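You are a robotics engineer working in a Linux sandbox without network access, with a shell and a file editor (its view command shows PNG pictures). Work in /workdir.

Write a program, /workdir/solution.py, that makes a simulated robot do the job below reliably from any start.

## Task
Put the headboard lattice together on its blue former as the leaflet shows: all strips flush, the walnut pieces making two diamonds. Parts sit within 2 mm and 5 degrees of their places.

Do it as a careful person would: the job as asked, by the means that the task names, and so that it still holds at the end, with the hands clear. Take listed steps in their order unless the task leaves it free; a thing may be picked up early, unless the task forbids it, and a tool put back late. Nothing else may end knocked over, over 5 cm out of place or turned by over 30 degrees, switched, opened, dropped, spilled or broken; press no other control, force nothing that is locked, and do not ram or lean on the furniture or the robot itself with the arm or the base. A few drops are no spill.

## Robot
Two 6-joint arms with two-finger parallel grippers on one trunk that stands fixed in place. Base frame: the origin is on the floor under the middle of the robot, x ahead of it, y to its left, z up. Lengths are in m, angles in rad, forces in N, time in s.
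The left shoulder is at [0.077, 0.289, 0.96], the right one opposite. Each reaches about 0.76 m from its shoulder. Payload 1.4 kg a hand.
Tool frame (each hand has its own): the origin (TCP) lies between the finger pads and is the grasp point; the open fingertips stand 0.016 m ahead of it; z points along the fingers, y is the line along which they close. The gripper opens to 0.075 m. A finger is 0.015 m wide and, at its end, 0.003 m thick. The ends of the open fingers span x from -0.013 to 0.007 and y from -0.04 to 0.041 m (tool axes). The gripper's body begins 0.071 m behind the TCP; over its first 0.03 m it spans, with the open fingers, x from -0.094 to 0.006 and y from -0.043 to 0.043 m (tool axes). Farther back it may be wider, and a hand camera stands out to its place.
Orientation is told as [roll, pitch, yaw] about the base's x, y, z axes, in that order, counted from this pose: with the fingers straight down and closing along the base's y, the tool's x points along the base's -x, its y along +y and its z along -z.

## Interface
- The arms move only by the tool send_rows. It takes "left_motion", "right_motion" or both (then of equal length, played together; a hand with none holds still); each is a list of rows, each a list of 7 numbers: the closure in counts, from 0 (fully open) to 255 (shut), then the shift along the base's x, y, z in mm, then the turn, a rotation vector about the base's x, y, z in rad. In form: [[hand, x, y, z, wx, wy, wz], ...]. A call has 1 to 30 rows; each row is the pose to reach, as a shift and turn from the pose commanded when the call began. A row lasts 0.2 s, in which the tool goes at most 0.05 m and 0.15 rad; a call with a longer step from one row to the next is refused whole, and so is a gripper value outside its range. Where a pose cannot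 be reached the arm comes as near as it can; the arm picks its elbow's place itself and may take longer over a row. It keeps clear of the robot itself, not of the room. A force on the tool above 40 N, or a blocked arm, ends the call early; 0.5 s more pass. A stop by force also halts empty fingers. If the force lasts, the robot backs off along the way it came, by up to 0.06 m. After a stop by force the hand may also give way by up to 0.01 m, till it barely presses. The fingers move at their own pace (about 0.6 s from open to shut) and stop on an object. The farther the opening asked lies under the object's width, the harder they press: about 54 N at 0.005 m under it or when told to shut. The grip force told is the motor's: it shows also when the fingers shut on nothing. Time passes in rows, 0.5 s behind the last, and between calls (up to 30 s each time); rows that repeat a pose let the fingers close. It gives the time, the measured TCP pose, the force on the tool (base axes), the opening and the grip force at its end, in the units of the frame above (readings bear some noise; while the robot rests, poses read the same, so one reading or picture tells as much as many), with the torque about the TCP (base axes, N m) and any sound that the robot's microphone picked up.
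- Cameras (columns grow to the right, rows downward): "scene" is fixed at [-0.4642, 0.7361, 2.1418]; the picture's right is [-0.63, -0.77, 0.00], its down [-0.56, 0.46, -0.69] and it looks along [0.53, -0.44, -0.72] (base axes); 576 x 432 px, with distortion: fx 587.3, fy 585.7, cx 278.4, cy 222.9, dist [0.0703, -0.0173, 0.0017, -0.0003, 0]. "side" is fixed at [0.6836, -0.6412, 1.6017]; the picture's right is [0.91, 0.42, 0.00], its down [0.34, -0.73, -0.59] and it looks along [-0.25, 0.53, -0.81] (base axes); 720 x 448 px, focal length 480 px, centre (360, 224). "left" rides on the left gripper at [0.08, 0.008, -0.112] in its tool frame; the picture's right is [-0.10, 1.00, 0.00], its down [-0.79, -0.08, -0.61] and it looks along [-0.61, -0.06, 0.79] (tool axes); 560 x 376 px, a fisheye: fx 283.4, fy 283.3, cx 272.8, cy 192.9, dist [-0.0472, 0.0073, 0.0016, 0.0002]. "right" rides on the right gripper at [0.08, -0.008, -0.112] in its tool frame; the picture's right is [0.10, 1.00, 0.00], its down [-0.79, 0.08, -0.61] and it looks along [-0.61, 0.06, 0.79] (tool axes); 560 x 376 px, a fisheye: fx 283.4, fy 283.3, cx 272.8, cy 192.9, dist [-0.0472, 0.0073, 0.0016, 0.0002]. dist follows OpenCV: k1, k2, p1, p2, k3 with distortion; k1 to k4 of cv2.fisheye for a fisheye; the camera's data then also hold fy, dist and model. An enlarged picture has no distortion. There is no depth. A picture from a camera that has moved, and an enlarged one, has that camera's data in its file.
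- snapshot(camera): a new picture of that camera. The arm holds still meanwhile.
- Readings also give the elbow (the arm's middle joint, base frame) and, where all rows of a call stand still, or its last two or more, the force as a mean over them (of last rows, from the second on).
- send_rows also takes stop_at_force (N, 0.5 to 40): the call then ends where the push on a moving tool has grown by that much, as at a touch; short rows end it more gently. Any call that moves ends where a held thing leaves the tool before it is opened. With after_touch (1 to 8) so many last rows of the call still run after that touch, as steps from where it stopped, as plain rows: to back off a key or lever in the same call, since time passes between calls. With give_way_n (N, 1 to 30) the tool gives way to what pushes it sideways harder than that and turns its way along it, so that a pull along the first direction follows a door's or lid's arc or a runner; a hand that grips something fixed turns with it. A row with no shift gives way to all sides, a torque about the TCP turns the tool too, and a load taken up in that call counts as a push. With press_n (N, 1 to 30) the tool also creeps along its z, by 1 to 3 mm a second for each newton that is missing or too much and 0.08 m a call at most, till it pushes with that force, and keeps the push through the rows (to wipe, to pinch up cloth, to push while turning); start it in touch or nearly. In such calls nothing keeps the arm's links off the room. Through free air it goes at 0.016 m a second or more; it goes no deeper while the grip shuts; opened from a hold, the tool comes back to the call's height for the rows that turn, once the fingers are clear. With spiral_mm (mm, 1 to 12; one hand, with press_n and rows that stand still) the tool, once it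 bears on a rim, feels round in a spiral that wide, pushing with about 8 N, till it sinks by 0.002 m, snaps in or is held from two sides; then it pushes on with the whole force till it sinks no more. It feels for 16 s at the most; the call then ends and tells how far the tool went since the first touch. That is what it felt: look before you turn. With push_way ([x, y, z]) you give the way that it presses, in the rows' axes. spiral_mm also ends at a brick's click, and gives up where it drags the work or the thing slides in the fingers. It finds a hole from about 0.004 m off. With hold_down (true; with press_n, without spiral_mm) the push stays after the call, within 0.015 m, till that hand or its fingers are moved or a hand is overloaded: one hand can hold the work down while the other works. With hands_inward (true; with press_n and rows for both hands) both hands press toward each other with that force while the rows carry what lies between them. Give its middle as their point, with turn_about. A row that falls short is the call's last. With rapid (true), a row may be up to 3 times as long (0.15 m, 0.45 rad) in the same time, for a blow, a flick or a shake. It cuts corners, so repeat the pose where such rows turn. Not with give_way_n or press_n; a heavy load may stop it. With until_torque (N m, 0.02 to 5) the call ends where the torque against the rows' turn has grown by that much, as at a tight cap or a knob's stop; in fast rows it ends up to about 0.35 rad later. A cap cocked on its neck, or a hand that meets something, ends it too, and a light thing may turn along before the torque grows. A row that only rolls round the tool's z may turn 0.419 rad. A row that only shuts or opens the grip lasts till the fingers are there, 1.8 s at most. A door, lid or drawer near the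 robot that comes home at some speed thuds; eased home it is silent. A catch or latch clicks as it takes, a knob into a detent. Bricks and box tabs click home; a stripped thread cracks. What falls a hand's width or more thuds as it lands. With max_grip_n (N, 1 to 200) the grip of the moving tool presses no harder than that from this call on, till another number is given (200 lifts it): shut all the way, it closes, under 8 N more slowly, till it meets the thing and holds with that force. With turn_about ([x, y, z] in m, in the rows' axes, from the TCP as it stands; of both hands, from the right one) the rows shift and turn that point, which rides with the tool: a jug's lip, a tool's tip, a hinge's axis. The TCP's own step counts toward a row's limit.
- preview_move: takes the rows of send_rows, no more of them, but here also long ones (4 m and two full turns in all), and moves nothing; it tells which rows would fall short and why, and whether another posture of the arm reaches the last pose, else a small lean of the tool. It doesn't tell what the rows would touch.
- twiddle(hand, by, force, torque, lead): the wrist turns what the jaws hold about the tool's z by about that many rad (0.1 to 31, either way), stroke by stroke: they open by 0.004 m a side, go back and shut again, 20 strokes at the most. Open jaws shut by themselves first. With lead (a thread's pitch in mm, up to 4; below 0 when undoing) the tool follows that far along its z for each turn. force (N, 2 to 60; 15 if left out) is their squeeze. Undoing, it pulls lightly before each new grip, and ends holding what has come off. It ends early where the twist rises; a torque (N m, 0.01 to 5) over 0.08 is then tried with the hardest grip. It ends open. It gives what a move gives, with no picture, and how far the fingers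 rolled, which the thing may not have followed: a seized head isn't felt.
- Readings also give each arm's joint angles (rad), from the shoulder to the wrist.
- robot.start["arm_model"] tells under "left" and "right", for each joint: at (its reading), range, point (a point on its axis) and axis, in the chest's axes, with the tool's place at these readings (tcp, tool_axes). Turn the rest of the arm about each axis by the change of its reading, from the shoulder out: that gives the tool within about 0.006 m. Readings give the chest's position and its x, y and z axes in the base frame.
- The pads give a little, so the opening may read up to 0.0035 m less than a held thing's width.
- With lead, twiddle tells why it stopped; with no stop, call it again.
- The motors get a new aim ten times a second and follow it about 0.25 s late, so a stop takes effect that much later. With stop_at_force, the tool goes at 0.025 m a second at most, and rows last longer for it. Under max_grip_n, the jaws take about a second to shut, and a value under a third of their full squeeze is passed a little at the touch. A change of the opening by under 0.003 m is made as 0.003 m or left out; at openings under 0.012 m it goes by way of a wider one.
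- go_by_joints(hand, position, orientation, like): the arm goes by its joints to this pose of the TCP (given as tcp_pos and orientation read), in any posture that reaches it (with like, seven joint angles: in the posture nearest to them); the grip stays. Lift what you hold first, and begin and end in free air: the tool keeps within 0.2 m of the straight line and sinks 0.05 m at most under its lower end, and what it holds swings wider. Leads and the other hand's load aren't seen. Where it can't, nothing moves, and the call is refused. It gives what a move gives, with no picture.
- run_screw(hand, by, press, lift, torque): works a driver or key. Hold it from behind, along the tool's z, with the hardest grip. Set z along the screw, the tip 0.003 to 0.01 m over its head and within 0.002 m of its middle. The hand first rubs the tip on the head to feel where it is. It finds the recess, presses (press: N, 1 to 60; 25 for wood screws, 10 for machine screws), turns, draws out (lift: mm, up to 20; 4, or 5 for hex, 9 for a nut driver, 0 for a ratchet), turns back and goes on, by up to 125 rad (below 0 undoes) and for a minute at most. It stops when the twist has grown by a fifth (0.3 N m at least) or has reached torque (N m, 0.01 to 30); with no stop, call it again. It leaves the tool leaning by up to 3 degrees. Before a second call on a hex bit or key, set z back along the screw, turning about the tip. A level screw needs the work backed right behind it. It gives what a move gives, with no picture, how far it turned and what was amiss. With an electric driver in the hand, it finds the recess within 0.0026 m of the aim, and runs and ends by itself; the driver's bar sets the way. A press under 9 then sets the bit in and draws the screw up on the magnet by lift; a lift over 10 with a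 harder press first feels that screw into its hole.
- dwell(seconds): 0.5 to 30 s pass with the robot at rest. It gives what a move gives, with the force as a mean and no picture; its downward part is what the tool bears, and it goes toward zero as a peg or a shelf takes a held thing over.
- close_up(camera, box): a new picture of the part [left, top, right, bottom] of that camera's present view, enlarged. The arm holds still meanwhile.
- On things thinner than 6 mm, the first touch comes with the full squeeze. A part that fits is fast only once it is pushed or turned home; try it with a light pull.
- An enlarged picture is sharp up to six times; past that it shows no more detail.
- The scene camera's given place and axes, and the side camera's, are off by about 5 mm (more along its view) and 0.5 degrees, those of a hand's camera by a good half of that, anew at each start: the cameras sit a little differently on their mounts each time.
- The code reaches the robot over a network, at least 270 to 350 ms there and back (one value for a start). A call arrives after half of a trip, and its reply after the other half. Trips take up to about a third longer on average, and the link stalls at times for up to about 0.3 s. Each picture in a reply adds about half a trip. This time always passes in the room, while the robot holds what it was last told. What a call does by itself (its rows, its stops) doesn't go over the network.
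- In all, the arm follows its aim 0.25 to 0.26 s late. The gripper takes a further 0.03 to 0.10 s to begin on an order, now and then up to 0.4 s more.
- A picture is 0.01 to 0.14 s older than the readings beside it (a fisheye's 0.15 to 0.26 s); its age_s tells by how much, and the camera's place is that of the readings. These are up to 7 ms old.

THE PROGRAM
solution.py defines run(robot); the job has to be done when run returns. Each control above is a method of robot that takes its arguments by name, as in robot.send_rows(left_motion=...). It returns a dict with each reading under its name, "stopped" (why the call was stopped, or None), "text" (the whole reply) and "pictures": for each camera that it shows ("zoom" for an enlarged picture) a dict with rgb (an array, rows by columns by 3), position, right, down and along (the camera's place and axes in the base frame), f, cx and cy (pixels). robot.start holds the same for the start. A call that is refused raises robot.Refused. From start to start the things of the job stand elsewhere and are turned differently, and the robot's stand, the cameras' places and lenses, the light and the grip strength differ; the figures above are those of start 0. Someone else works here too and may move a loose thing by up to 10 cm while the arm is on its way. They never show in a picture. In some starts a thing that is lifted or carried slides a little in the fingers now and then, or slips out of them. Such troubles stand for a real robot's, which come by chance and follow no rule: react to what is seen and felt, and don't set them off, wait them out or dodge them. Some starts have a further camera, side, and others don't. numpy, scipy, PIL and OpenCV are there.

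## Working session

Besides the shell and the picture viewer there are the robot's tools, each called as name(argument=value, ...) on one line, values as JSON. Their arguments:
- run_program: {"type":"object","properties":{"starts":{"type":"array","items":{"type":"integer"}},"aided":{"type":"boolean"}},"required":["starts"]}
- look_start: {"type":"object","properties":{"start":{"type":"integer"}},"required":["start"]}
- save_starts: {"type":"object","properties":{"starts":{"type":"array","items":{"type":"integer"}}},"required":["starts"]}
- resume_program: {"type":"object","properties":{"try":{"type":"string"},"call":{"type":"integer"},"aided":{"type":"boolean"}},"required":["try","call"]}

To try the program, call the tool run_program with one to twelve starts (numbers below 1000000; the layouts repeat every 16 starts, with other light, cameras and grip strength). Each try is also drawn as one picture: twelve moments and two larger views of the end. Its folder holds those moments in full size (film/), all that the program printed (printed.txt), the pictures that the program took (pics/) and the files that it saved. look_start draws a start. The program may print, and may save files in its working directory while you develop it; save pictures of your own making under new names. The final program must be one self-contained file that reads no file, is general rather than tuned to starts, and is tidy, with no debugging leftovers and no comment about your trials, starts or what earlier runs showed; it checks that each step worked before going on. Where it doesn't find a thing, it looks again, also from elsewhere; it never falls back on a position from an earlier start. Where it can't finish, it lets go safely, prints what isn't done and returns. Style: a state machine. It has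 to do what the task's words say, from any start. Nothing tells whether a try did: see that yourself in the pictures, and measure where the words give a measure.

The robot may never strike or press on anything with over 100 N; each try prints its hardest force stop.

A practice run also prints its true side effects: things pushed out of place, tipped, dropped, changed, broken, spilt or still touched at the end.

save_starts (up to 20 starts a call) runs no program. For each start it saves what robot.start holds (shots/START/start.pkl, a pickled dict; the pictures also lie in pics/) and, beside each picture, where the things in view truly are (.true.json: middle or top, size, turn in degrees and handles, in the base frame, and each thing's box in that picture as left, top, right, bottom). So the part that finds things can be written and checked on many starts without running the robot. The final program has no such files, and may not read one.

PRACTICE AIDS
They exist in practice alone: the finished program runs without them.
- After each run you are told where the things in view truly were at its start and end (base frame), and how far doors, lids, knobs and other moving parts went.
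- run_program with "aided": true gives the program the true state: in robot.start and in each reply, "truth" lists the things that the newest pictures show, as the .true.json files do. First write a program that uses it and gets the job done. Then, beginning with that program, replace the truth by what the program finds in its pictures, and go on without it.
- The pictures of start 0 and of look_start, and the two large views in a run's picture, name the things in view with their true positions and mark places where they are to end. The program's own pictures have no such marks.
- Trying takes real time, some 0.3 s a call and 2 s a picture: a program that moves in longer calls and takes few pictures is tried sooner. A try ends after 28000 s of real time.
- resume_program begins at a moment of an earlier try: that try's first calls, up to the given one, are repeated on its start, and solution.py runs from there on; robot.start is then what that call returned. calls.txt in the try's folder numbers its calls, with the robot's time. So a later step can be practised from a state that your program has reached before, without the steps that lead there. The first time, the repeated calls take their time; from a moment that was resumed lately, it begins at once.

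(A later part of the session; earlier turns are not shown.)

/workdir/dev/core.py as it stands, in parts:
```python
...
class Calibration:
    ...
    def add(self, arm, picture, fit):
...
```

run_program(starts=[85,86,88,89,90,91,92,93,94,95,96,97])

```text
start 85: the program ran to its end; ended at 1219 s after 464 calls; force stops 0; side effects: none; picture: runs/055_start85/film.png
truly, at the start (base frame, m): long lattice strip middle [0.3, -0.15, 0.749], turned -90.0 degrees; long lattice strip middle [0.341, -0.15, 0.749], turned -90.0 degrees; long lattice strip middle [0.382, -0.15, 0.749], turned -90.0 degrees; short lattice strip middle [0.45, 0.066, 0.749], turned -90.0 degrees; short lattice strip middle [0.45, 0.106, 0.749], turned -90.0 degrees; short lattice strip middle [0.45, 0.146, 0.749], turned -90.0 degrees; short lattice strip middle [0.468, 0.196, 0.749], turned 89.0 degrees; short lattice strip middle [0.45, 0.226, 0.749], turned -90.0 degrees; walnut diagonal middle [0.39, -0.366, 0.749], turned 0.0 degrees; walnut diagonal middle [0.39, -0.406, 0.749], turned 0.0 degrees; walnut diagonal middle [0.572, -0.45, 0.749], turned 89.0 degrees; walnut diagonal middle [0.513, -0.541, 0.745], turned 64.0 degrees; walnut diagonal middle [0.51, -0.366, 0.749], turned 0.0 degrees; walnut diagonal middle [0.466, -0.472, 0.749], turned -174.0 degrees; walnut diagonal middle [0.356, -0.464, 0.749], turned 72.0 degrees; walnut diagonal middle [0.268, -0.45, 0.74], turned 41.0 degrees
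truly, at the end (base frame, m): long lattice strip middle [0.441, -0.149, 0.774], turned -90.0 degrees; long lattice strip middle [0.511, -0.149, 0.774], turned -90.0 degrees; long lattice strip middle [0.581, -0.15, 0.774], turned -90.0 degrees; short lattice strip middle [0.511, -0.15, 0.774], turned -90.0 degrees; short lattice strip middle [0.511, -0.08, 0.774], turned -90.0 degrees; short lattice strip middle [0.511, -0.22, 0.774], turned -90.0 degrees; short lattice strip middle [0.511, -0.29, 0.774], turned 90.0 degrees; short lattice strip middle [0.511, -0.009, 0.774], turned -90.0 degrees; walnut diagonal middle [0.475, -0.045, 0.774], turned 45.0 degrees; walnut diagonal middle [0.475, -0.185, 0.774], turned 45.0 degrees; walnut diagonal middle [0.546, -0.185, 0.774], turned 135.0 degrees; walnut diagonal middle [0.545, -0.115, 0.774], turned 46.0 degrees; walnut diagonal middle [0.475, -0.115, 0.774], turned -45.0 degrees; walnut diagonal middle [0.475, -0.255, 0.774], turned 135.0 degrees; walnut diagonal middle [0.545, -0.255, 0.774], turned -135.0 degrees; walnut diagonal middle [0.546, -0.045, 0.774], turned 135.0 degrees
Could not pick a part up: the walnut piece lies otherwise than it seemed
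Done: all parts were seen flush in their places.

start 86: the program ran to its end; ended at 1225 s after 505 calls; force stops 0; side effects: none; picture: runs/055_start86/film.png
truly, at the start (base frame, m): long lattice strip middle [0.35, 0.05, 0.749], turned -90.0 degrees; long lattice strip middle [0.391, 0.05, 0.749], turned -90.0 degrees; long lattice strip middle [0.432, 0.05, 0.749], turned -90.0 degrees; short lattice strip middle [0.5, 0.266, 0.749], turned -90.0 degrees; short lattice strip middle [0.5, 0.306, 0.749], turned -90.0 degrees; short lattice strip middle [0.5, 0.346, 0.749], turned -90.0 degrees; short lattice strip middle [0.5, 0.386, 0.749], turned -90.0 degrees; short lattice strip middle [0.5, 0.426, 0.749], turned -90.0 degrees; walnut diagonal middle [0.377, -0.177, 0.749], turned 5.0 degrees; walnut diagonal middle [0.588, -0.17, 0.749], turned 4.0 degrees; walnut diagonal middle [0.353, -0.262, 0.749], turned -71.0 degrees; walnut diagonal middle [0.471, -0.29, 0.749], turned 67.0 degrees; walnut diagonal middle [0.566, -0.256, 0.749], turned -38.0 degrees; walnut diagonal middle [0.56, -0.206, 0.749], turned 0.0 degrees; walnut diagonal middle [0.561, -0.324, 0.74], turned 165.0 degrees; walnut diagonal middle [0.646, -0.254, 0.749], turned 103.0 degrees
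truly, at the end (base frame, m): long lattice strip middle [0.644, 0.05, 0.774], turned -88.0 degrees; long lattice strip middle [0.504, 0.045, 0.774], turned -88.0 degrees; long lattice strip middle [0.574, 0.048, 0.774], turned -88.0 degrees; short lattice strip middle [0.569, 0.188, 0.774], turned -88.0 degrees; short lattice strip middle [0.571, 0.117, 0.774], turned -88.0 degrees; short lattice strip middle [0.576, -0.022, 0.774], turned -88.0 degrees; short lattice strip middle [0.574, 0.048, 0.774], turned -88.0 degrees; short lattice strip middle [0.578, -0.092, 0.774], turned -88.0 degrees; walnut diagonal middle [0.612, -0.056, 0.774], turned 47.0 degrees; walnut diagonal middle [0.535, 0.151, 0.774], turned 48.0 degrees; walnut diagonal middle [0.537, 0.081, 0.774], turned -43.0 degrees; walnut diagonal middle [0.609, 0.014, 0.774], turned 136.0 degrees; walnut diagonal middle [0.539, 0.012, 0.774], turned 48.0 degrees; walnut diagonal middle [0.542, -0.059, 0.774], turned -44.0 degrees; walnut diagonal middle [0.607, 0.084, 0.774], turned -133.0 degrees; walnut diagonal middle [0.605, 0.153, 0.774], turned 137.0 degrees
Could not pick a part up: the walnut piece lies otherwise than it seemed
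Done: all parts were seen flush in their places.

start 88: the program ran to its end; ended at 1339 s after 535 calls; force stops 0; side effects: none; picture: runs/055_start88/film.png
truly, at the start (base frame, m): long lattice strip middle [0.35, 0.0, 0.749], turned -90.0 degrees; long lattice strip middle [0.391, 0.0, 0.749], turned -90.0 degrees; long lattice strip middle [0.432, 0.0, 0.749], turned -90.0 degrees; short lattice strip middle [0.438, 0.207, 0.749], turned 95.0 degrees; short lattice strip middle [0.53, 0.249, 0.749], turned -86.0 degrees; short lattice strip middle [0.494, 0.284, 0.749], turned 90.0 degrees; short lattice strip middle [0.5, 0.336, 0.749], turned -90.0 degrees; short lattice strip middle [0.5, 0.376, 0.749], turned -90.0 degrees; walnut diagonal middle [0.444, -0.38, 0.734], turned 167.0 degrees; walnut diagonal middle [0.618, -0.388, 0.74], turned 145.0 degrees; walnut diagonal middle [0.356, -0.326, 0.749], turned 74.0 degrees; walnut diagonal middle [0.644, -0.307, 0.749], turned 120.0 degrees; walnut diagonal middle [0.355, -0.235, 0.749], turned -13.0 degrees; walnut diagonal middle [0.491, -0.237, 0.749], turned 88.0 degrees; walnut diagonal middle [0.458, -0.28, 0.749], turned 85.0 degrees; walnut diagonal middle [0.557, -0.292, 0.749], turned -107.0 degrees
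truly, at the end (base frame, m): long lattice strip middle [0.644, -0.001, 0.774], turned -89.0 degrees; long lattice strip middle [0.504, -0.003, 0.774], turned -89.0 degrees; long lattice strip middle [0.574, -0.002, 0.774], turned -89.0 degrees; short lattice strip middle [0.575, -0.142, 0.774], turned 91.0 degrees; short lattice strip middle [0.574, -0.072, 0.774], turned -89.0 degrees; short lattice strip middle [0.573, -0.002, 0.774], turned 91.0 degrees; short lattice strip middle [0.572, 0.068, 0.774], turned -89.0 degrees; short lattice strip middle [0.571, 0.138, 0.774], turned -89.0 degrees; walnut diagonal middle [0.606, 0.104, 0.774], turned 135.0 degrees; walnut diagonal middle [0.608, 0.033, 0.774], turned -134.0 degrees; walnut diagonal middle [0.538, 0.032, 0.774], turned 136.0 degrees; walnut diagonal middle [0.608, -0.037, 0.774], turned 135.0 degrees; walnut diagonal middle [0.61, -0.107, 0.774], turned 46.0 degrees; walnut diagonal middle [0.539, -0.038, 0.774], turned -134.0 degrees; walnut diagonal middle [0.536, 0.102, 0.774], turned 47.0 degrees; walnut diagonal middle [0.54, -0.108, 0.774], turned 135.0 degrees
Could not pick a part up: the walnut piece lies otherwise than it seemed
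Done: all parts were seen flush in their places.

start 89: the program ran to its end; ended at 1409 s after 535 calls; force stops 0; side effects: none; picture: runs/055_start89/film.png
truly, at the start (base frame, m): long lattice strip middle [0.35, -0.1, 0.749], turned -90.0 degrees; long lattice strip middle [0.391, -0.1, 0.749], turned -90.0 degrees; long lattice strip middle [0.432, -0.1, 0.749], turned -90.0 degrees; short lattice strip middle [0.462, 0.107, 0.749], turned 95.0 degrees; short lattice strip middle [0.446, 0.163, 0.749], turned -85.0 degrees; short lattice strip middle [0.5, 0.196, 0.749], turned -90.0 degrees; short lattice strip middle [0.5, 0.236, 0.749], turned -90.0 degrees; short lattice strip middle [0.53, 0.275, 0.749], turned 94.0 degrees; walnut diagonal middle [0.469, -0.387, 0.749], turned 35.0 degrees; walnut diagonal middle [0.536, -0.349, 0.749], turned -93.0 degrees; walnut diagonal middle [0.737, -0.402, 0.74], turned -40.0 degrees; walnut diagonal middle [0.338, -0.439, 0.749], turned -143.0 degrees; walnut diagonal middle [0.341, -0.373, 0.749], turned 153.0 degrees; walnut diagonal middle [0.654, -0.394, 0.749], turned -75.0 degrees; walnut diagonal middle [0.338, -0.313, 0.749], turned 29.0 degrees; walnut diagonal middle [0.441, -0.476, 0.734], turned 175.0 degrees
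truly, at the end (base frame, m): long lattice strip middle [0.635, -0.103, 0.774], turned -89.0 degrees; long lattice strip middle [0.495, -0.107, 0.774], turned -89.0 degrees; long lattice strip middle [0.565, -0.105, 0.774], turned -89.0 degrees; short lattice strip middle [0.565, -0.105, 0.774], turned 91.0 degrees; short lattice strip middle [0.566, -0.175, 0.774], turned -89.0 degrees; short lattice strip middle [0.568, -0.245, 0.774], turned -89.0 degrees; short lattice strip middle [0.563, -0.035, 0.774], turned -89.0 degrees; short lattice strip middle [0.561, 0.035, 0.774], turned 91.0 degrees; walnut diagonal middle [0.598, -0.07, 0.774], turned 47.0 degrees; walnut diagonal middle [0.53, -0.141, 0.774], turned -134.0 degrees; walnut diagonal middle [0.6, -0.139, 0.774], turned -44.0 degrees; walnut diagonal middle [0.532, -0.211, 0.774], turned 135.0 degrees; walnut diagonal middle [0.529, -0.071, 0.774], turned 136.0 degrees; walnut diagonal middle [0.602, -0.209, 0.774], turned 47.0 degrees; walnut diagonal middle [0.527, -0.001, 0.774], turned 47.0 degrees; walnut diagonal middle [0.597, 0.001, 0.774], turned 136.0 degrees
Could not pick a part up: the walnut piece lies otherwise than it seemed
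Done: all parts were seen flush in their places.

start 90: the program ran to its end; ended at 1213 s after 489 calls; force stops 0; side effects: none; picture: runs/055_start90/film.png
truly, at the start (base frame, m): long lattice strip middle [0.25, -0.05, 0.749], turned -90.0 degrees; long lattice strip middle [0.291, -0.05, 0.749], turned -90.0 degrees; long lattice strip middle [0.332, -0.05, 0.749], turned -90.0 degrees; short lattice strip middle [0.4, 0.166, 0.749], turned -90.0 degrees; short lattice strip middle [0.4, 0.206, 0.749], turned -90.0 degrees; short lattice strip middle [0.4, 0.246, 0.749], turned -90.0 degrees; short lattice strip middle [0.332, 0.289, 0.749], turned 97.0 degrees; short lattice strip middle [0.4, 0.326, 0.749], turned -90.0 degrees; walnut diagonal middle [0.302, -0.392, 0.749], turned 97.0 degrees; walnut diagonal middle [0.48, -0.424, 0.74], turned -7.0 degrees; walnut diagonal middle [0.238, -0.348, 0.749], turned 173.0 degrees; walnut diagonal middle [0.345, -0.358, 0.749], turned 72.0 degrees; walnut diagonal middle [0.268, -0.279, 0.749], turned -86.0 degrees; walnut diagonal middle [0.51, -0.285, 0.749], turned -86.0 degrees; walnut diagonal middle [0.387, -0.339, 0.749], turned -102.0 degrees; walnut diagonal middle [0.444, -0.252, 0.749], turned -177.0 degrees
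truly, at the end (base frame, m): long lattice strip middle [0.391, -0.05, 0.774], turned -90.0 degrees; long lattice strip middle [0.461, -0.05, 0.774], turned -90.0 degrees; long lattice strip middle [0.531, -0.05, 0.774], turned -90.0 degrees; short lattice strip middle [0.461, 0.02, 0.774], turned -90.0 degrees; short lattice strip middle [0.461, -0.12, 0.774], turned -90.0 degrees; short lattice strip middle [0.461, -0.19, 0.774], turned -90.0 degrees; short lattice strip middle [0.461, 0.09, 0.774], turned 90.0 degrees; short lattice strip middle [0.461, -0.05, 0.774], turned -90.0 degrees; walnut diagonal middle [0.496, -0.155, 0.774], turned -135.0 degrees; walnut diagonal middle [0.425, 0.055, 0.774], turned 45.0 degrees; walnut diagonal middle [0.495, 0.055, 0.774], turned -45.0 degrees; walnut diagonal middle [0.425, -0.085, 0.774], turned 45.0 degrees; walnut diagonal middle [0.496, -0.085, 0.774], turned -45.0 degrees; walnut diagonal middle [0.425, -0.155, 0.774], turned -45.0 degrees; walnut diagonal middle [0.425, -0.016, 0.774], turned 135.0 degrees; walnut diagonal middle [0.496, -0.015, 0.774], turned -135.0 degrees
Done: all parts were seen flush in their places.

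start 91: the program ran to its end; ended at 1335 s after 544 calls; force stops 0; side effects: none; picture: runs/055_start91/film.png
truly, at the start (base frame, m): long lattice strip middle [0.404, -0.215, 0.749], turned 87.0 degrees; long lattice strip middle [0.441, -0.05, 0.749], turned -90.0 degrees; long lattice strip middle [0.482, -0.05, 0.749], turned -90.0 degrees; short lattice strip middle [0.55, 0.166, 0.749], turned -90.0 degrees; short lattice strip middle [0.55, 0.206, 0.749], turned -90.0 degrees; short lattice strip middle [0.55, 0.246, 0.749], turned -90.0 degrees; short lattice strip middle [0.55, 0.286, 0.749], turned -90.0 degrees; short lattice strip middle [0.55, 0.326, 0.749], turned -90.0 degrees; walnut diagonal middle [0.49, -0.266, 0.749], turned 0.0 degrees; walnut diagonal middle [0.49, -0.306, 0.749], turned 0.0 degrees; walnut diagonal middle [0.49, -0.346, 0.749], turned 0.0 degrees; walnut diagonal middle [0.486, -0.431, 0.74], turned -179.0 degrees; walnut diagonal middle [0.619, -0.271, 0.749], turned 20.0 degrees; walnut diagonal middle [0.61, -0.306, 0.749], turned 0.0 degrees; walnut diagonal middle [0.61, -0.346, 0.749], turned 0.0 degrees; walnut diagonal middle [0.651, -0.43, 0.739], turned -146.0 degrees
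truly, at the end (base frame, m): long lattice strip middle [0.68, -0.047, 0.774], turned 91.0 degrees; long lattice strip middle [0.54, -0.051, 0.774], turned -89.0 degrees; long lattice strip middle [0.61, -0.049, 0.774], turned -89.0 degrees; short lattice strip middle [0.611, -0.119, 0.774], turned -89.0 degrees; short lattice strip middle [0.609, -0.049, 0.774], turned -89.0 degrees; short lattice strip middle [0.606, 0.09, 0.774], turned -89.0 degrees; short lattice strip middle [0.608, 0.021, 0.774], turned -89.0 degrees; short lattice strip middle [0.613, -0.189, 0.774], turned -89.0 degrees; walnut diagonal middle [0.645, -0.083, 0.774], turned -44.0 degrees; walnut diagonal middle [0.575, -0.085, 0.774], turned 47.0 degrees; walnut diagonal middle [0.643, -0.014, 0.774], turned 47.0 degrees; walnut diagonal middle [0.573, -0.016, 0.774], turned 136.0 degrees; walnut diagonal middle [0.647, -0.153, 0.774], turned 47.0 degrees; walnut diagonal middle [0.571, 0.055, 0.774], turned 47.0 degrees; walnut diagonal middle [0.577, -0.155, 0.774], turned -44.0 degrees; walnut diagonal middle [0.641, 0.056, 0.774], turned 136.0 degrees
Could not pick a part up: the walnut piece is not where it was
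Done: all parts were seen flush in their places.

start 92: the program ran to its end; ended at 1350 s after 529 calls; force stops 0; side effects: none; picture: runs/055_start92/film.png
truly, at the start (base frame, m): long lattice strip middle [0.4, 0.05, 0.749], turned -90.0 degrees; long lattice strip middle [0.441, 0.05, 0.749], turned -90.0 degrees; long lattice strip middle [0.482, 0.05, 0.749], turned -90.0 degrees; short lattice strip middle [0.55, 0.266, 0.749], turned -90.0 degrees; short lattice strip middle [0.55, 0.306, 0.749], turned -90.0 degrees; short lattice strip middle [0.55, 0.346, 0.749], turned -90.0 degrees; short lattice strip middle [0.55, 0.386, 0.749], turned -90.0 degrees; short lattice strip middle [0.55, 0.426, 0.749], turned -90.0 degrees; walnut diagonal middle [0.428, -0.135, 0.749], turned 0.0 degrees; walnut diagonal middle [0.502, -0.185, 0.749], turned 43.0 degrees; walnut diagonal middle [0.558, -0.197, 0.749], turned 92.0 degrees; walnut diagonal middle [0.426, -0.244, 0.749], turned 91.0 degrees; walnut diagonal middle [0.615, -0.2, 0.749], turned 47.0 degrees; walnut diagonal middle [0.703, -0.189, 0.749], turned 45.0 degrees; walnut diagonal middle [0.652, -0.29, 0.749], turned 37.0 degrees; walnut diagonal middle [0.555, -0.286, 0.749], turned 29.0 degrees
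truly, at the end (base frame, m): long lattice strip middle [0.682, 0.074, 0.774], turned -89.0 degrees; long lattice strip middle [0.542, 0.072, 0.774], turned -89.0 degrees; long lattice strip middle [0.612, 0.073, 0.774], turned -89.0 degrees; short lattice strip middle [0.61, 0.213, 0.774], turned -89.0 degrees; short lattice strip middle [0.612, 0.073, 0.774], turned -89.0 degrees; short lattice strip middle [0.613, 0.003, 0.774], turned -89.0 degrees; short lattice strip middle [0.611, 0.142, 0.774], turned -89.0 degrees; short lattice strip middle [0.614, -0.067, 0.774], turned -89.0 degrees; walnut diagonal middle [0.647, 0.038, 0.774], turned -45.0 degrees; walnut diagonal middle [0.577, 0.037, 0.774], turned 46.0 degrees; walnut diagonal middle [0.648, -0.032, 0.774], turned 47.0 degrees; walnut diagonal middle [0.575, 0.177, 0.774], turned 46.0 degrees; walnut diagonal middle [0.576, 0.107, 0.774], turned -44.0 degrees; walnut diagonal middle [0.645, 0.178, 0.774], turned -45.0 degrees; walnut diagonal middle [0.646, 0.108, 0.774], turned 46.0 degrees; walnut diagonal middle [0.578, -0.033, 0.774], turned -45.0 degrees
Done: all parts were seen flush in their places.

start 93: the program ran to its end; ended at 1689 s after 656 calls; force stops 0; side effects: none; picture: runs/055_start93/film.png
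truly, at the start (base frame, m): long lattice strip middle [0.359, -0.309, 0.749], turned 89.0 degrees; long lattice strip middle [0.391, -0.1, 0.749], turned -90.0 degrees; long lattice strip middle [0.432, -0.1, 0.749], turned -90.0 degrees; short lattice strip middle [0.5, 0.116, 0.749], turned -90.0 degrees; short lattice strip middle [0.5, 0.156, 0.749], turned -90.0 degrees; short lattice strip middle [0.5, 0.196, 0.749], turned -90.0 degrees; short lattice strip middle [0.53, 0.241, 0.749], turned -88.0 degrees; short lattice strip middle [0.5, 0.276, 0.749], turned -90.0 degrees; walnut diagonal middle [0.44, -0.316, 0.749], turned 0.0 degrees; walnut diagonal middle [0.506, -0.348, 0.749], turned -169.0 degrees; walnut diagonal middle [0.43, -0.419, 0.749], turned -174.0 degrees; walnut diagonal middle [0.51, -0.472, 0.734], turned 2.0 degrees; walnut diagonal middle [0.584, -0.375, 0.749], turned -78.0 degrees; walnut diagonal middle [0.653, -0.351, 0.749], turned 136.0 degrees; walnut diagonal middle [0.66, -0.46, 0.743], turned 81.0 degrees; walnut diagonal middle [0.56, -0.436, 0.749], turned 0.0 degrees
truly, at the end (base frame, m): long lattice strip middle [0.633, -0.1, 0.774], turned 90.0 degrees; long lattice strip middle [0.493, -0.1, 0.774], turned -90.0 degrees; long lattice strip middle [0.563, -0.1, 0.774], turned -90.0 degrees; short lattice strip middle [0.563, -0.169, 0.774], turned -90.0 degrees; short lattice strip middle [0.563, -0.239, 0.774], turned -90.0 degrees; short lattice strip middle [0.563, -0.03, 0.774], turned -90.0 degrees; short lattice strip middle [0.563, -0.1, 0.774], turned -90.0 degrees; short lattice strip middle [0.563, 0.04, 0.774], turned -90.0 degrees; walnut diagonal middle [0.528, -0.065, 0.774], turned -45.0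 degrees; walnut diagonal middle [0.528, -0.204, 0.774], turned 134.0 degrees; walnut diagonal middle [0.528, 0.005, 0.774], turned -134.0 degrees; walnut diagonal middle [0.598, -0.134, 0.774], turned 135.0 degrees; walnut diagonal middle [0.598, -0.204, 0.774], turned 46.0 degrees; walnut diagonal middle [0.598, -0.065, 0.774], turned -135.0 degrees; walnut diagonal middle [0.598, 0.005, 0.774], turned -45.0 degrees; walnut diagonal middle [0.528, -0.134, 0.774], turned 45.0 degrees
Done: all parts were seen flush in their places.

start 94: the program ran to its end; ended at 1265 s after 512 calls; force stops 0; side effects: none; picture: runs/055_start94/film.png
truly, at the start (base frame, m): long lattice strip middle [0.35, -0.1, 0.749], turned -90.0 degrees; long lattice strip middle [0.391, -0.1, 0.749], turned -90.0 degrees; long lattice strip middle [0.432, -0.1, 0.749], turned -90.0 degrees; short lattice strip middle [0.5, 0.116, 0.749], turned -90.0 degrees; short lattice strip middle [0.5, 0.156, 0.749], turned -90.0 degrees; short lattice strip middle [0.5, 0.196, 0.749], turned -90.0 degrees; short lattice strip middle [0.5, 0.236, 0.749], turned -90.0 degrees; short lattice strip middle [0.5, 0.276, 0.749], turned -90.0 degrees; walnut diagonal middle [0.403, -0.433, 0.749], turned 177.0 degrees; walnut diagonal middle [0.475, -0.47, 0.74], turned -3.0 degrees; walnut diagonal middle [0.47, -0.36, 0.749], turned -48.0 degrees; walnut diagonal middle [0.374, -0.47, 0.74], turned 180.0 degrees; walnut diagonal middle [0.582, -0.332, 0.749], turned -5.0 degrees; walnut diagonal middle [0.596, -0.375, 0.749], turned 1.0 degrees; walnut diagonal middle [0.351, -0.367, 0.749], turned 106.0 degrees; walnut diagonal middle [0.632, -0.483, 0.745], turned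 -53.0 degrees
truly, at the end (base frame, m): long lattice strip middle [0.646, -0.099, 0.774], turned -90.0 degrees; long lattice strip middle [0.506, -0.1, 0.774], turned -90.0 degrees; long lattice strip middle [0.576, -0.1, 0.774], turned -90.0 degrees; short lattice strip middle [0.576, -0.1, 0.774], turned -90.0 degrees; short lattice strip middle [0.576, -0.17, 0.774], turned -90.0 degrees; short lattice strip middle [0.575, -0.03, 0.774], turned -90.0 degrees; short lattice strip middle [0.575, 0.041, 0.774], turned -90.0 degrees; short lattice strip middle [0.576, -0.24, 0.774], turned -90.0 degrees; walnut diagonal middle [0.54, 0.005, 0.774], turned -134.0 degrees; walnut diagonal middle [0.61, -0.065, 0.774], turned 46.0 degrees; walnut diagonal middle [0.541, -0.205, 0.774], turned -45.0 degrees; walnut diagonal middle [0.611, -0.135, 0.774], turned 135.0 degrees; walnut diagonal middle [0.541, -0.135, 0.774], turned 46.0 degrees; walnut diagonal middle [0.54, -0.065, 0.774], turned -45.0 degrees; walnut diagonal middle [0.611, -0.205, 0.774], turned -134.0 degrees; walnut diagonal middle [0.609, 0.005, 0.774], turned -46.0 degrees
Done: all parts were seen flush in their places.

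start 95: the program ran to its end; ended at 1182 s after 465 calls; force stops 0; side effects: none; picture: runs/055_start95/film.png
truly, at the start (base frame, m): long lattice strip middle [0.3, -0.1, 0.749], turned -90.0 degrees; long lattice strip middle [0.341, -0.1, 0.749], turned -90.0 degrees; long lattice strip middle [0.382, -0.1, 0.749], turned -90.0 degrees; short lattice strip middle [0.45, 0.116, 0.749], turned -90.0 degrees; short lattice strip middle [0.45, 0.156, 0.749], turned -90.0 degrees; short lattice strip middle [0.561, 0.194, 0.749], turned 93.0 degrees; short lattice strip middle [0.45, 0.236, 0.749], turned -90.0 degrees; short lattice strip middle [0.45, 0.276, 0.749], turned -90.0 degrees; walnut diagonal middle [0.609, -0.345, 0.749], turned 43.0 degrees; walnut diagonal middle [0.3, -0.476, 0.74], turned -167.0 degrees; walnut diagonal middle [0.39, -0.396, 0.749], turned 0.0 degrees; walnut diagonal middle [0.313, -0.393, 0.749], turned 88.0 degrees; walnut diagonal middle [0.51, -0.316, 0.749], turned 0.0 degrees; walnut diagonal middle [0.473, -0.385, 0.749], turned -55.0 degrees; walnut diagonal middle [0.458, -0.474, 0.74], turned 1.0 degrees; walnut diagonal middle [0.567, -0.445, 0.749], turned 65.0 degrees
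truly, at the end (base frame, m): long lattice strip middle [0.441, -0.1, 0.774], turned -90.0 degrees; long lattice strip middle [0.511, -0.1, 0.774], turned -90.0 degrees; long lattice strip middle [0.581, -0.1, 0.774], turned -90.0 degrees; short lattice strip middle [0.511, -0.1, 0.774], turned -90.0 degrees; short lattice strip middle [0.511, -0.17, 0.774], turned -90.0 degrees; short lattice strip middle [0.511, -0.24, 0.774], turned 90.0 degrees; short lattice strip middle [0.511, -0.03, 0.774], turned -90.0 degrees; short lattice strip middle [0.511, 0.041, 0.774], turned -90.0 degrees; walnut diagonal middle [0.475, 0.005, 0.774], turned 45.0 degrees; walnut diagonal middle [0.475, -0.065, 0.774], turned 135.0 degrees; walnut diagonal middle [0.546, -0.205, 0.774], turned 46.0 degrees; walnut diagonal middle [0.546, -0.065, 0.774], turned -135.0 degrees; walnut diagonal middle [0.546, -0.135, 0.774], turned -45.0 degrees; walnut diagonal middle [0.475, -0.205, 0.774], turned -45.0 degrees; walnut diagonal middle [0.476, -0.135, 0.774], turned 45.0 degrees; walnut diagonal middle [0.546, 0.006, 0.774], turned -45.0 degrees
Done: all parts were seen flush in their places.

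start 96: the program ran to its end; ended at 1297 s after 515 calls; force stops 0; side effects: none; picture: runs/055_start96/film.png
truly, at the start (base frame, m): long lattice strip middle [0.35, 0.0, 0.749], turned -90.0 degrees; long lattice strip middle [0.391, 0.0, 0.749], turned -90.0 degrees; long lattice strip middle [0.432, 0.0, 0.749], turned -90.0 degrees; short lattice strip middle [0.5, 0.216, 0.749], turned -90.0 degrees; short lattice strip middle [0.483, 0.254, 0.749], turned 93.0 degrees; short lattice strip middle [0.5, 0.296, 0.749], turned -90.0 degrees; short lattice strip middle [0.574, 0.329, 0.749], turned -88.0 degrees; short lattice strip middle [0.5, 0.376, 0.749], turned -90.0 degrees; walnut diagonal middle [0.352, -0.237, 0.749], turned -43.0 degrees; walnut diagonal middle [0.659, -0.347, 0.749], turned 143.0 degrees; walnut diagonal middle [0.428, -0.313, 0.749], turned 177.0 degrees; walnut diagonal middle [0.34, -0.346, 0.749], turned 122.0 degrees; walnut diagonal middle [0.411, -0.225, 0.749], turned -87.0 degrees; walnut diagonal middle [0.61, -0.243, 0.749], turned 6.0 degrees; walnut diagonal middle [0.56, -0.296, 0.749], turned 0.0 degrees; walnut diagonal middle [0.56, -0.336, 0.749], turned 0.0 degrees
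truly, at the end (base frame, m): long lattice strip middle [0.636, 0.015, 0.774], turned -89.0 degrees; long lattice strip middle [0.496, 0.011, 0.774], turned -89.0 degrees; long lattice strip middle [0.566, 0.013, 0.774], turned -89.0 degrees; short lattice strip middle [0.569, -0.127, 0.774], turned -89.0 degrees; short lattice strip middle [0.564, 0.083, 0.774], turned 91.0 degrees; short lattice strip middle [0.568, -0.057, 0.774], turned -89.0 degrees; short lattice strip middle [0.566, 0.013, 0.774], turned -89.0 degrees; short lattice strip middle [0.562, 0.153, 0.774], turned -89.0 degrees; walnut diagonal middle [0.533, -0.093, 0.774], turned -44.0 degrees; walnut diagonal middle [0.598, 0.119, 0.774], turned 136.0 degrees; walnut diagonal middle [0.53, 0.047, 0.774], turned 136.0 degrees; walnut diagonal middle [0.602, -0.021, 0.774], turned 136.0 degrees; walnut diagonal middle [0.6, 0.049, 0.774], turned -133.0 degrees; walnut diagonal middle [0.603, -0.091, 0.774], turned 47.0 degrees; walnut diagonal middle [0.528, 0.117, 0.774], turned 47.0 degrees; walnut diagonal middle [0.532, -0.023, 0.774], turned 47.0 degrees
Done: all parts were seen flush in their places.

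start 97: the program ran to its end; ended at 1511 s after 597 calls; force stops 0; side effects: none; picture: runs/055_start97/film.png
truly, at the start (base frame, m): long lattice strip middle [0.4, 0.0, 0.749], turned -90.0 degrees; long lattice strip middle [0.441, 0.0, 0.749], turned -90.0 degrees; long lattice strip middle [0.482, 0.0, 0.749], turned -90.0 degrees; short lattice strip middle [0.55, 0.216, 0.749], turned -90.0 degrees; short lattice strip middle [0.55, 0.256, 0.749], turned -90.0 degrees; short lattice strip middle [0.55, 0.296, 0.749], turned -90.0 degrees; short lattice strip middle [0.55, 0.336, 0.749], turned -90.0 degrees; short lattice strip middle [0.55, 0.376, 0.749], turned -90.0 degrees; walnut diagonal middle [0.427, -0.294, 0.749], turned -89.0 degrees; walnut diagonal middle [0.616, -0.344, 0.749], turned 9.0 degrees; walnut diagonal middle [0.49, -0.296, 0.749], turned 0.0 degrees; walnut diagonal middle [0.384, -0.258, 0.749], turned -83.0 degrees; walnut diagonal middle [0.497, -0.373, 0.734], turned -4.0 degrees; walnut diagonal middle [0.448, -0.199, 0.749], turned -9.0 degrees; walnut diagonal middle [0.689, -0.225, 0.749], turned 171.0 degrees; walnut diagonal middle [0.695, -0.296, 0.749], turned 6.0 degrees
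truly, at the end (base frame, m): long lattice strip middle [0.681, 0.016, 0.774], turned -88.0 degrees; long lattice strip middle [0.611, 0.014, 0.774], turned -88.0 degrees; long lattice strip middle [0.541, 0.012, 0.774], turned -88.0 degrees; short lattice strip middle [0.606, 0.154, 0.774], turned -88.0 degrees; short lattice strip middle [0.61, 0.014, 0.774], turned -88.0 degrees; short lattice strip middle [0.608, 0.084, 0.774], turned -88.0 degrees; short lattice strip middle [0.615, -0.126, 0.774], turned -88.0 degrees; short lattice strip middle [0.612, -0.056, 0.774], turned -88.0 degrees; walnut diagonal middle [0.574, 0.048, 0.774], turned -43.0 degrees; walnut diagonal middle [0.572, 0.118, 0.774], turned 47.0 degrees; walnut diagonal middle [0.578, -0.092, 0.774], turned -44.0 degrees; walnut diagonal middle [0.576, -0.022, 0.774], turned 47.0 degrees; walnut diagonal middle [0.642, 0.12, 0.774], turned -44.0 degrees; walnut diagonal middle [0.646, -0.019, 0.774], turned 136.0 degrees; walnut diagonal middle [0.648, -0.09, 0.774], turned -132.0 degrees; walnut diagonal middle [0.644, 0.05, 0.774], turned 47.0 degrees
Could not pick a part up: the left arm was stopped: stopped in row 6 (left hand): the held thing left the tool; the commanded pose is now the measured one
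Done: all parts were seen flush in their places.
```

```bash
cd /workdir && ls runs/055_start88 runs/055_start88/film; head -c 600 runs/055_start88/calls.txt; ls runs/055_start88/pics | head -5; ls runs/055_start88/pics | tail -4
```

```text
runs/055_start88:
calls.txt
film
film.png
pics
printed.txt
solution.py

runs/055_start88/film:
00_0s.png
01_44s.png
02_84s.png
03_154s.png
04_227s.png
05_313s.png
06_439s.png
07_608s.png
08_839s.png
09_984s.png
10_1161s.png
11_1339s.png
1 4.4 s send_rows
2 6.4 s send_rows
3 6.8 s snapshot
4 7.5 s snapshot
5 10.7 s send_rows
6 11.1 s snapshot
7 14.8 s send_rows
8 15.1 s snapshot
9 19.2 s send_rows
10 19.5 s snapshot
11 22.8 s send_rows
12 23.1 s snapshot
13 27.9 s send_rows
14 28.2 s snapshot
15 32.0 s send_rows
16 32.4 s snapshot
17 38.5 s send_rows
18 42.5 s send_rows
19 42.9 s snapshot
20 43.6 s snapshot
21 47.2 s send_rows
22 47.6 s snapshot
23 51.9 s send_rows
24 52.2 s snapshot
25 56.7 s send_rows
26 57.1 s snapshot
27 60.9 s send_rows
28 61.3 s snapshot
29 66.7 s send_rows
30 67.0 s snapshot
31 71.3 s send_rows
32 71.7 000_left.json
000_left.png
000_right.json
000_right.png
000_scene.json
588_left.json
588_left.png
590_zoom.json
590_zoom.png
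```

View /workdir/runs/055_start88/film.png

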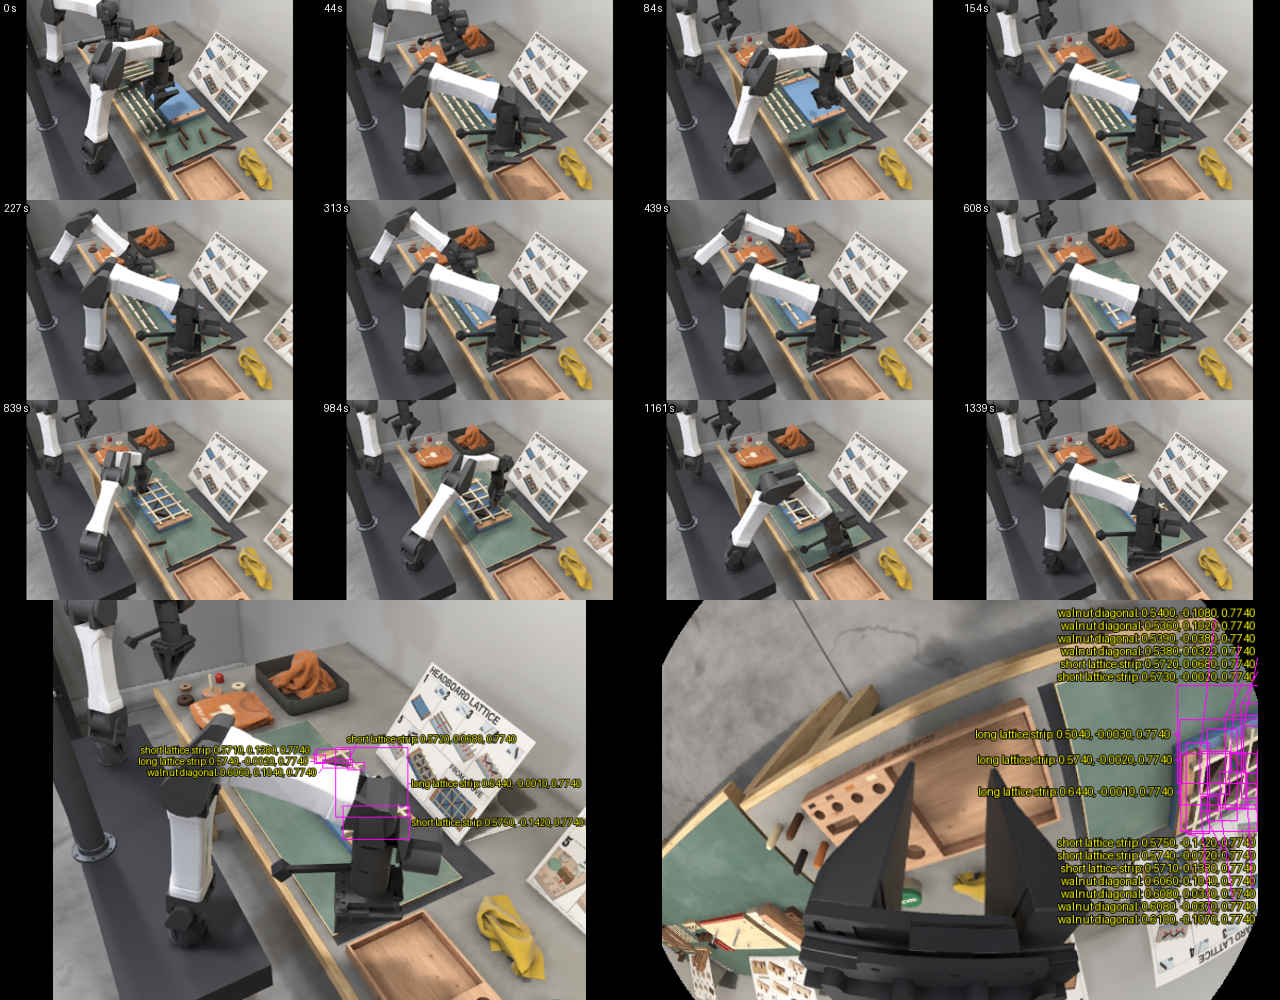

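```bash
cd /workdir && cat > t52.py <<'EOF'
import numpy as np
from scipy.optimize import least_squares
# x, y (mm) and turn of 3 long, 5 short, 8 walnut parts; all were reported at z 0.774
D={85:"441 -149 -90 511 -149 -90 581 -150 -90 511 -150 -90 511 -80 -90 511 -220 -90 511 -290 90 511 -9 -90 475 -45 45 475 -185 45 546 -185 135 545 -115 46 475 -115 -45 475 -255 135 545 -255 -135 546 -45 135",
86:"644 50 -88 504 45 -88 574 48 -88 569 188 -88 571 117 -88 576 -22 -88 574 48 -88 578 -92 -88 612 -56 47 535 151 48 537 81 -43 609 14 136 539 12 48 542 -59 -44 607 84 -133 605 153 137",
88:"644 -1 -89 504 -3 -89 574 -2 -89 575 -142 91 574 -72 -89 573 -2 91 572 68 -89 571 138 -89 606 104 135 608 33 -134 538 32 136 608 -37 135 610 -107 46 539 -38 -134 536 102 47 540 -108 135",
89:"635 -103 -89 495 -107 -89 565 -105 -89 565 -105 91 566 -175 -89 568 -245 -89 563 -35 -89 561 35 91 598 -70 47 530 -141 -134 600 -139 -44 532 -211 135 529 -71 136 602 -209 47 527 -1 47 597 1 136",
90:"391 -50 -90 461 -50 -90 531 -50 -90 461 20 -90 461 -120 -90 461 -190 -90 461 90 90 461 -50 -90 496 -155 -135 425 55 45 495 55 -45 425 -85 45 496 -85 -45 425 -155 -45 425 -16 135 496 -15 -135",
91:"680 -47 91 540 -51 -89 610 -49 -89 611 -119 -89 609 -49 -89 606 90 -89 608 21 -89 613 -189 -89 645 -83 -44 575 -85 47 643 -14 47 573 -16 136 647 -153 47 571 55 47 577 -155 -44 641 56 136",
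92:"682 74 -89 542 72 -89 612 73 -89 610 213 -89 612 73 -89 613 3 -89 611 142 -89 614 -67 -89 647 38 -45 577 37 46 648 -32 47 575 177 46 576 107 -44 645 178 -45 646 108 46 578 -33 -45",
93:"633 -100 90 493 -100 -90 563 -100 -90 563 -169 -90 563 -239 -90 563 -30 -90 563 -100 -90 563 40 -90 528 -65 -45 528 -204 134 528 5 -134 598 -134 135 598 -204 46 598 -65 -135 598 5 -45 528 -134 45",
94:"646 -99 -90 506 -100 -90 576 -100 -90 576 -100 -90 576 -170 -90 575 -30 -90 575 41 -90 576 -240 -90 540 5 -134 610 -65 46 541 -205 -45 611 -135 135 541 -135 46 540 -65 -45 611 -205 -134 609 5 -46",
95:"441 -100 -90 511 -100 -90 581 -100 -90 511 -100 -90 511 -170 -90 511 -240 90 511 -30 -90 511 41 -90 475 5 45 475 -65 135 546 -205 46 546 -65 -135 546 -135 -45 475 -205 -45 476 -135 45 546 6 -45",
96:"636 15 -89 496 11 -89 566 13 -89 569 -127 -89 564 83 91 568 -57 -89 566 13 -89 562 153 -89 533 -93 -44 598 119 136 530 47 136 602 -21 136 600 49 -133 603 -91 47 528 117 47 532 -23 47",
97:"681 16 -88 611 14 -88 541 12 -88 606 154 -88 610 14 -88 608 84 -88 615 -126 -88 612 -56 -88 574 48 -43 572 118 47 578 -92 -44 576 -22 47 642 120 -44 646 -19 136 648 -90 -132 644 50 47"}
G=[np.array([(x,0,90) for x in(-70,0,70)]),np.array([(0,y,90) for y in(-140,-70,0,70,140)]),np.array([(35*r,y,45*r*s) for r in(-1,1) for y,s in((-105,1),(-35,-1),(35,1),(105,-1))])]
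for st,t in D.items():
    P=np.array(t.split(),float).reshape(16,3)
    def res(v):
        c,s=np.cos(np.radians(v[2])),np.sin(np.radians(v[2])); L=(P[:,:2]-v[:2])@np.array([[c,-s],[s,c]]); out=[]; used=set()
        for i in range(16):
            k=0 if i<3 else 1 if i<8 else 2; j=np.linalg.norm(G[k][:,:2]-L[i],axis=1).argmin(); used.add((k,j))
            out.append([*(L[i]-G[k][j,:2]),(P[i,2]-v[2]-G[k][j,2]+90)%180-90])
        return np.array(out),len(used)
    v=least_squares(lambda v:res(v)[0][:,:2].ravel(),[*P[:3,:2].mean(0),0.]).x; r,n=res(v)
    print(st,'places filled',n,'worst %.1f mm %.1f deg'%(np.hypot(r[:,0],r[:,1]).max(),abs(r[:,2]).max()),'centre',v.round(1))
EOF
python t52.py; python - <<'EOF'
import cv2,glob,numpy as np
fs=sorted(glob.glob('/workdir/runs/055_start88/pics/*.png'),key=lambda f:int(f.split('/')[-1].split('_')[0]))
a=[cv2.resize(cv2.imread(f),(560,376)) for f in fs if 'zoom' not in f][-2:]
s=cv2.imread('/workdir/start0/pics/000_scene.png'); print(s.shape)
l=cv2.imread('/workdir/runs/055_start88/film/11_1339s.png'); print(l.shape)
h,w=l.shape[:2]; l=cv2.resize(l[int(h*.13):int(h*.6),int(w*.6):int(w*.93)],(400,376),interpolation=cv2.INTER_CUBIC)
cv2.imwrite('/workdir/v/a.png',np.hstack(a+[l]))
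EOF
```

```text
85 places filled 16 worst 0.9 mm 1.1 deg centre [ 5.106e+02 -1.498e+02 -1.000e-01]
86 places filled 16 worst 0.9 mm 1.1 deg centre [573.5  47.6   1.9]
88 places filled 16 worst 0.9 mm 1.1 deg centre [573.2  -2.2   0.9]
89 places filled 16 worst 1.0 mm 1.4 deg centre [ 564.6 -105.1    1.4]
90 places filled 16 worst 1.1 mm 0.1 deg centre [ 4.607e+02 -5.010e+01  1.000e-01]
91 places filled 16 worst 0.9 mm 0.5 deg centre [609.3 -49.3   1.5]
92 places filled 16 worst 0.7 mm 1.2 deg centre [611.7  72.7   0.8]
93 places filled 16 worst 0.6 mm 1.0 deg centre [563.  -99.6  -0. ]
94 places filled 16 worst 1.0 mm 1.3 deg centre [ 5.756e+02 -9.990e+01  3.000e-01]
95 places filled 16 worst 0.9 mm 1.0 deg centre [510.8 -99.9   0. ]
96 places filled 16 worst 0.5 mm 0.5 deg centre [565.8  13.    1.5]
97 places filled 16 worst 0.9 mm 1.3 deg centre [610.3  14.1   1.7]
(432, 576, 3)
(400, 640, 3)
```

View /workdir/v/a.png

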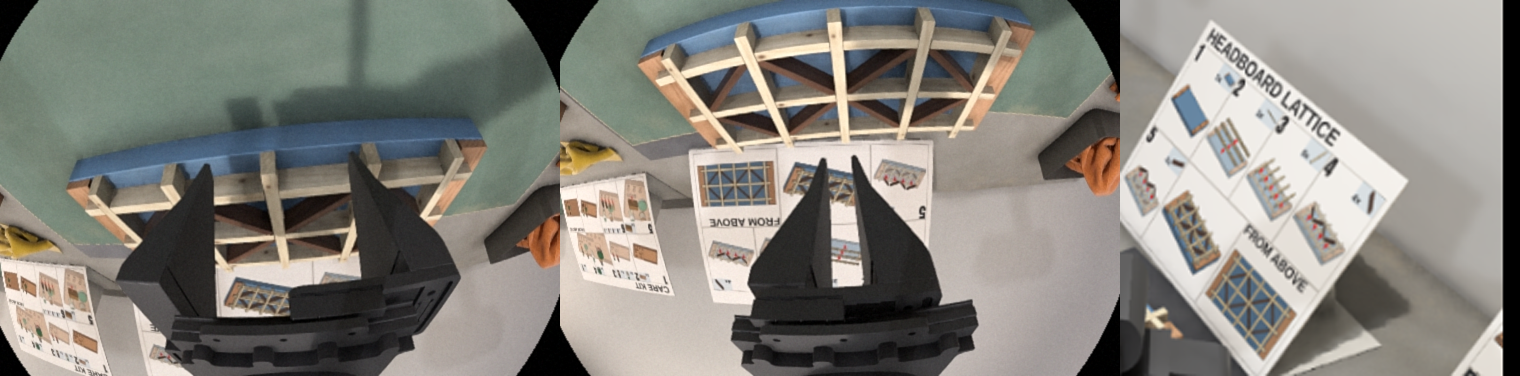

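```bash
cd /workdir && for s in 85 86 88 89 91 93 97; do echo == $s; cat runs/055_start$s/printed.txt | cut -c1-120; grep -v 'send_rows$\|snapshot$\|close_up$' runs/055_start$s/calls.txt | head -5; done; python - <<'EOF'
import re
for s in (97,):
    L=[l.split() for l in open('/workdir/runs/055_start%d/calls.txt'%s)]
    print(len(L),L[40:44])
EOF
ls runs/055_start97/pics | wc -l; cat runs/055_start97/pics/$(ls runs/055_start97/pics | grep json | sed -n 30p) | head -c 600
```

```text
== 85
Could not pick a part up: the walnut piece lies otherwise than it seemed
Done: all parts were seen flush in their places.
== 86
Could not pick a part up: the walnut piece lies otherwise than it seemed
Done: all parts were seen flush in their places.
== 88
Could not pick a part up: the walnut piece lies otherwise than it seemed
Done: all parts were seen flush in their places.
== 89
Could not pick a part up: the walnut piece lies otherwise than it seemed
Done: all parts were seen flush in their places.
== 91
Could not pick a part up: the walnut piece is not where it was
Done: all parts were seen flush in their places.
== 93
Done: all parts were seen flush in their places.
== 97
Could not pick a part up: the left arm was stopped: stopped in row 6 (left hand): the held thing left the tool; the comm
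Done: all parts were seen flush in their places.
597 [['41', '124.2', 's', 'send_rows'], ['42', '124.6', 's', 'snapshot'], ['43', '134.6', 's', 'send_rows'], ['44', '134.9', 's', 'snapshot']]
276
{"position": [0.2949, 0.0204, 0.84], "right": [0.0534, 0.9984, 0.0191], "down": [0.1485, -0.0268, 0.9885], "along": [0.9875, -0.05, -0.1497], "f": 283.4, "cx": 272.8, "cy": 192.9, "fy": 283.3, "dist": [-0.0472, 0.0073, 0.0016, 0.0002], "model": "fisheye", "age_s": 0.167}
```

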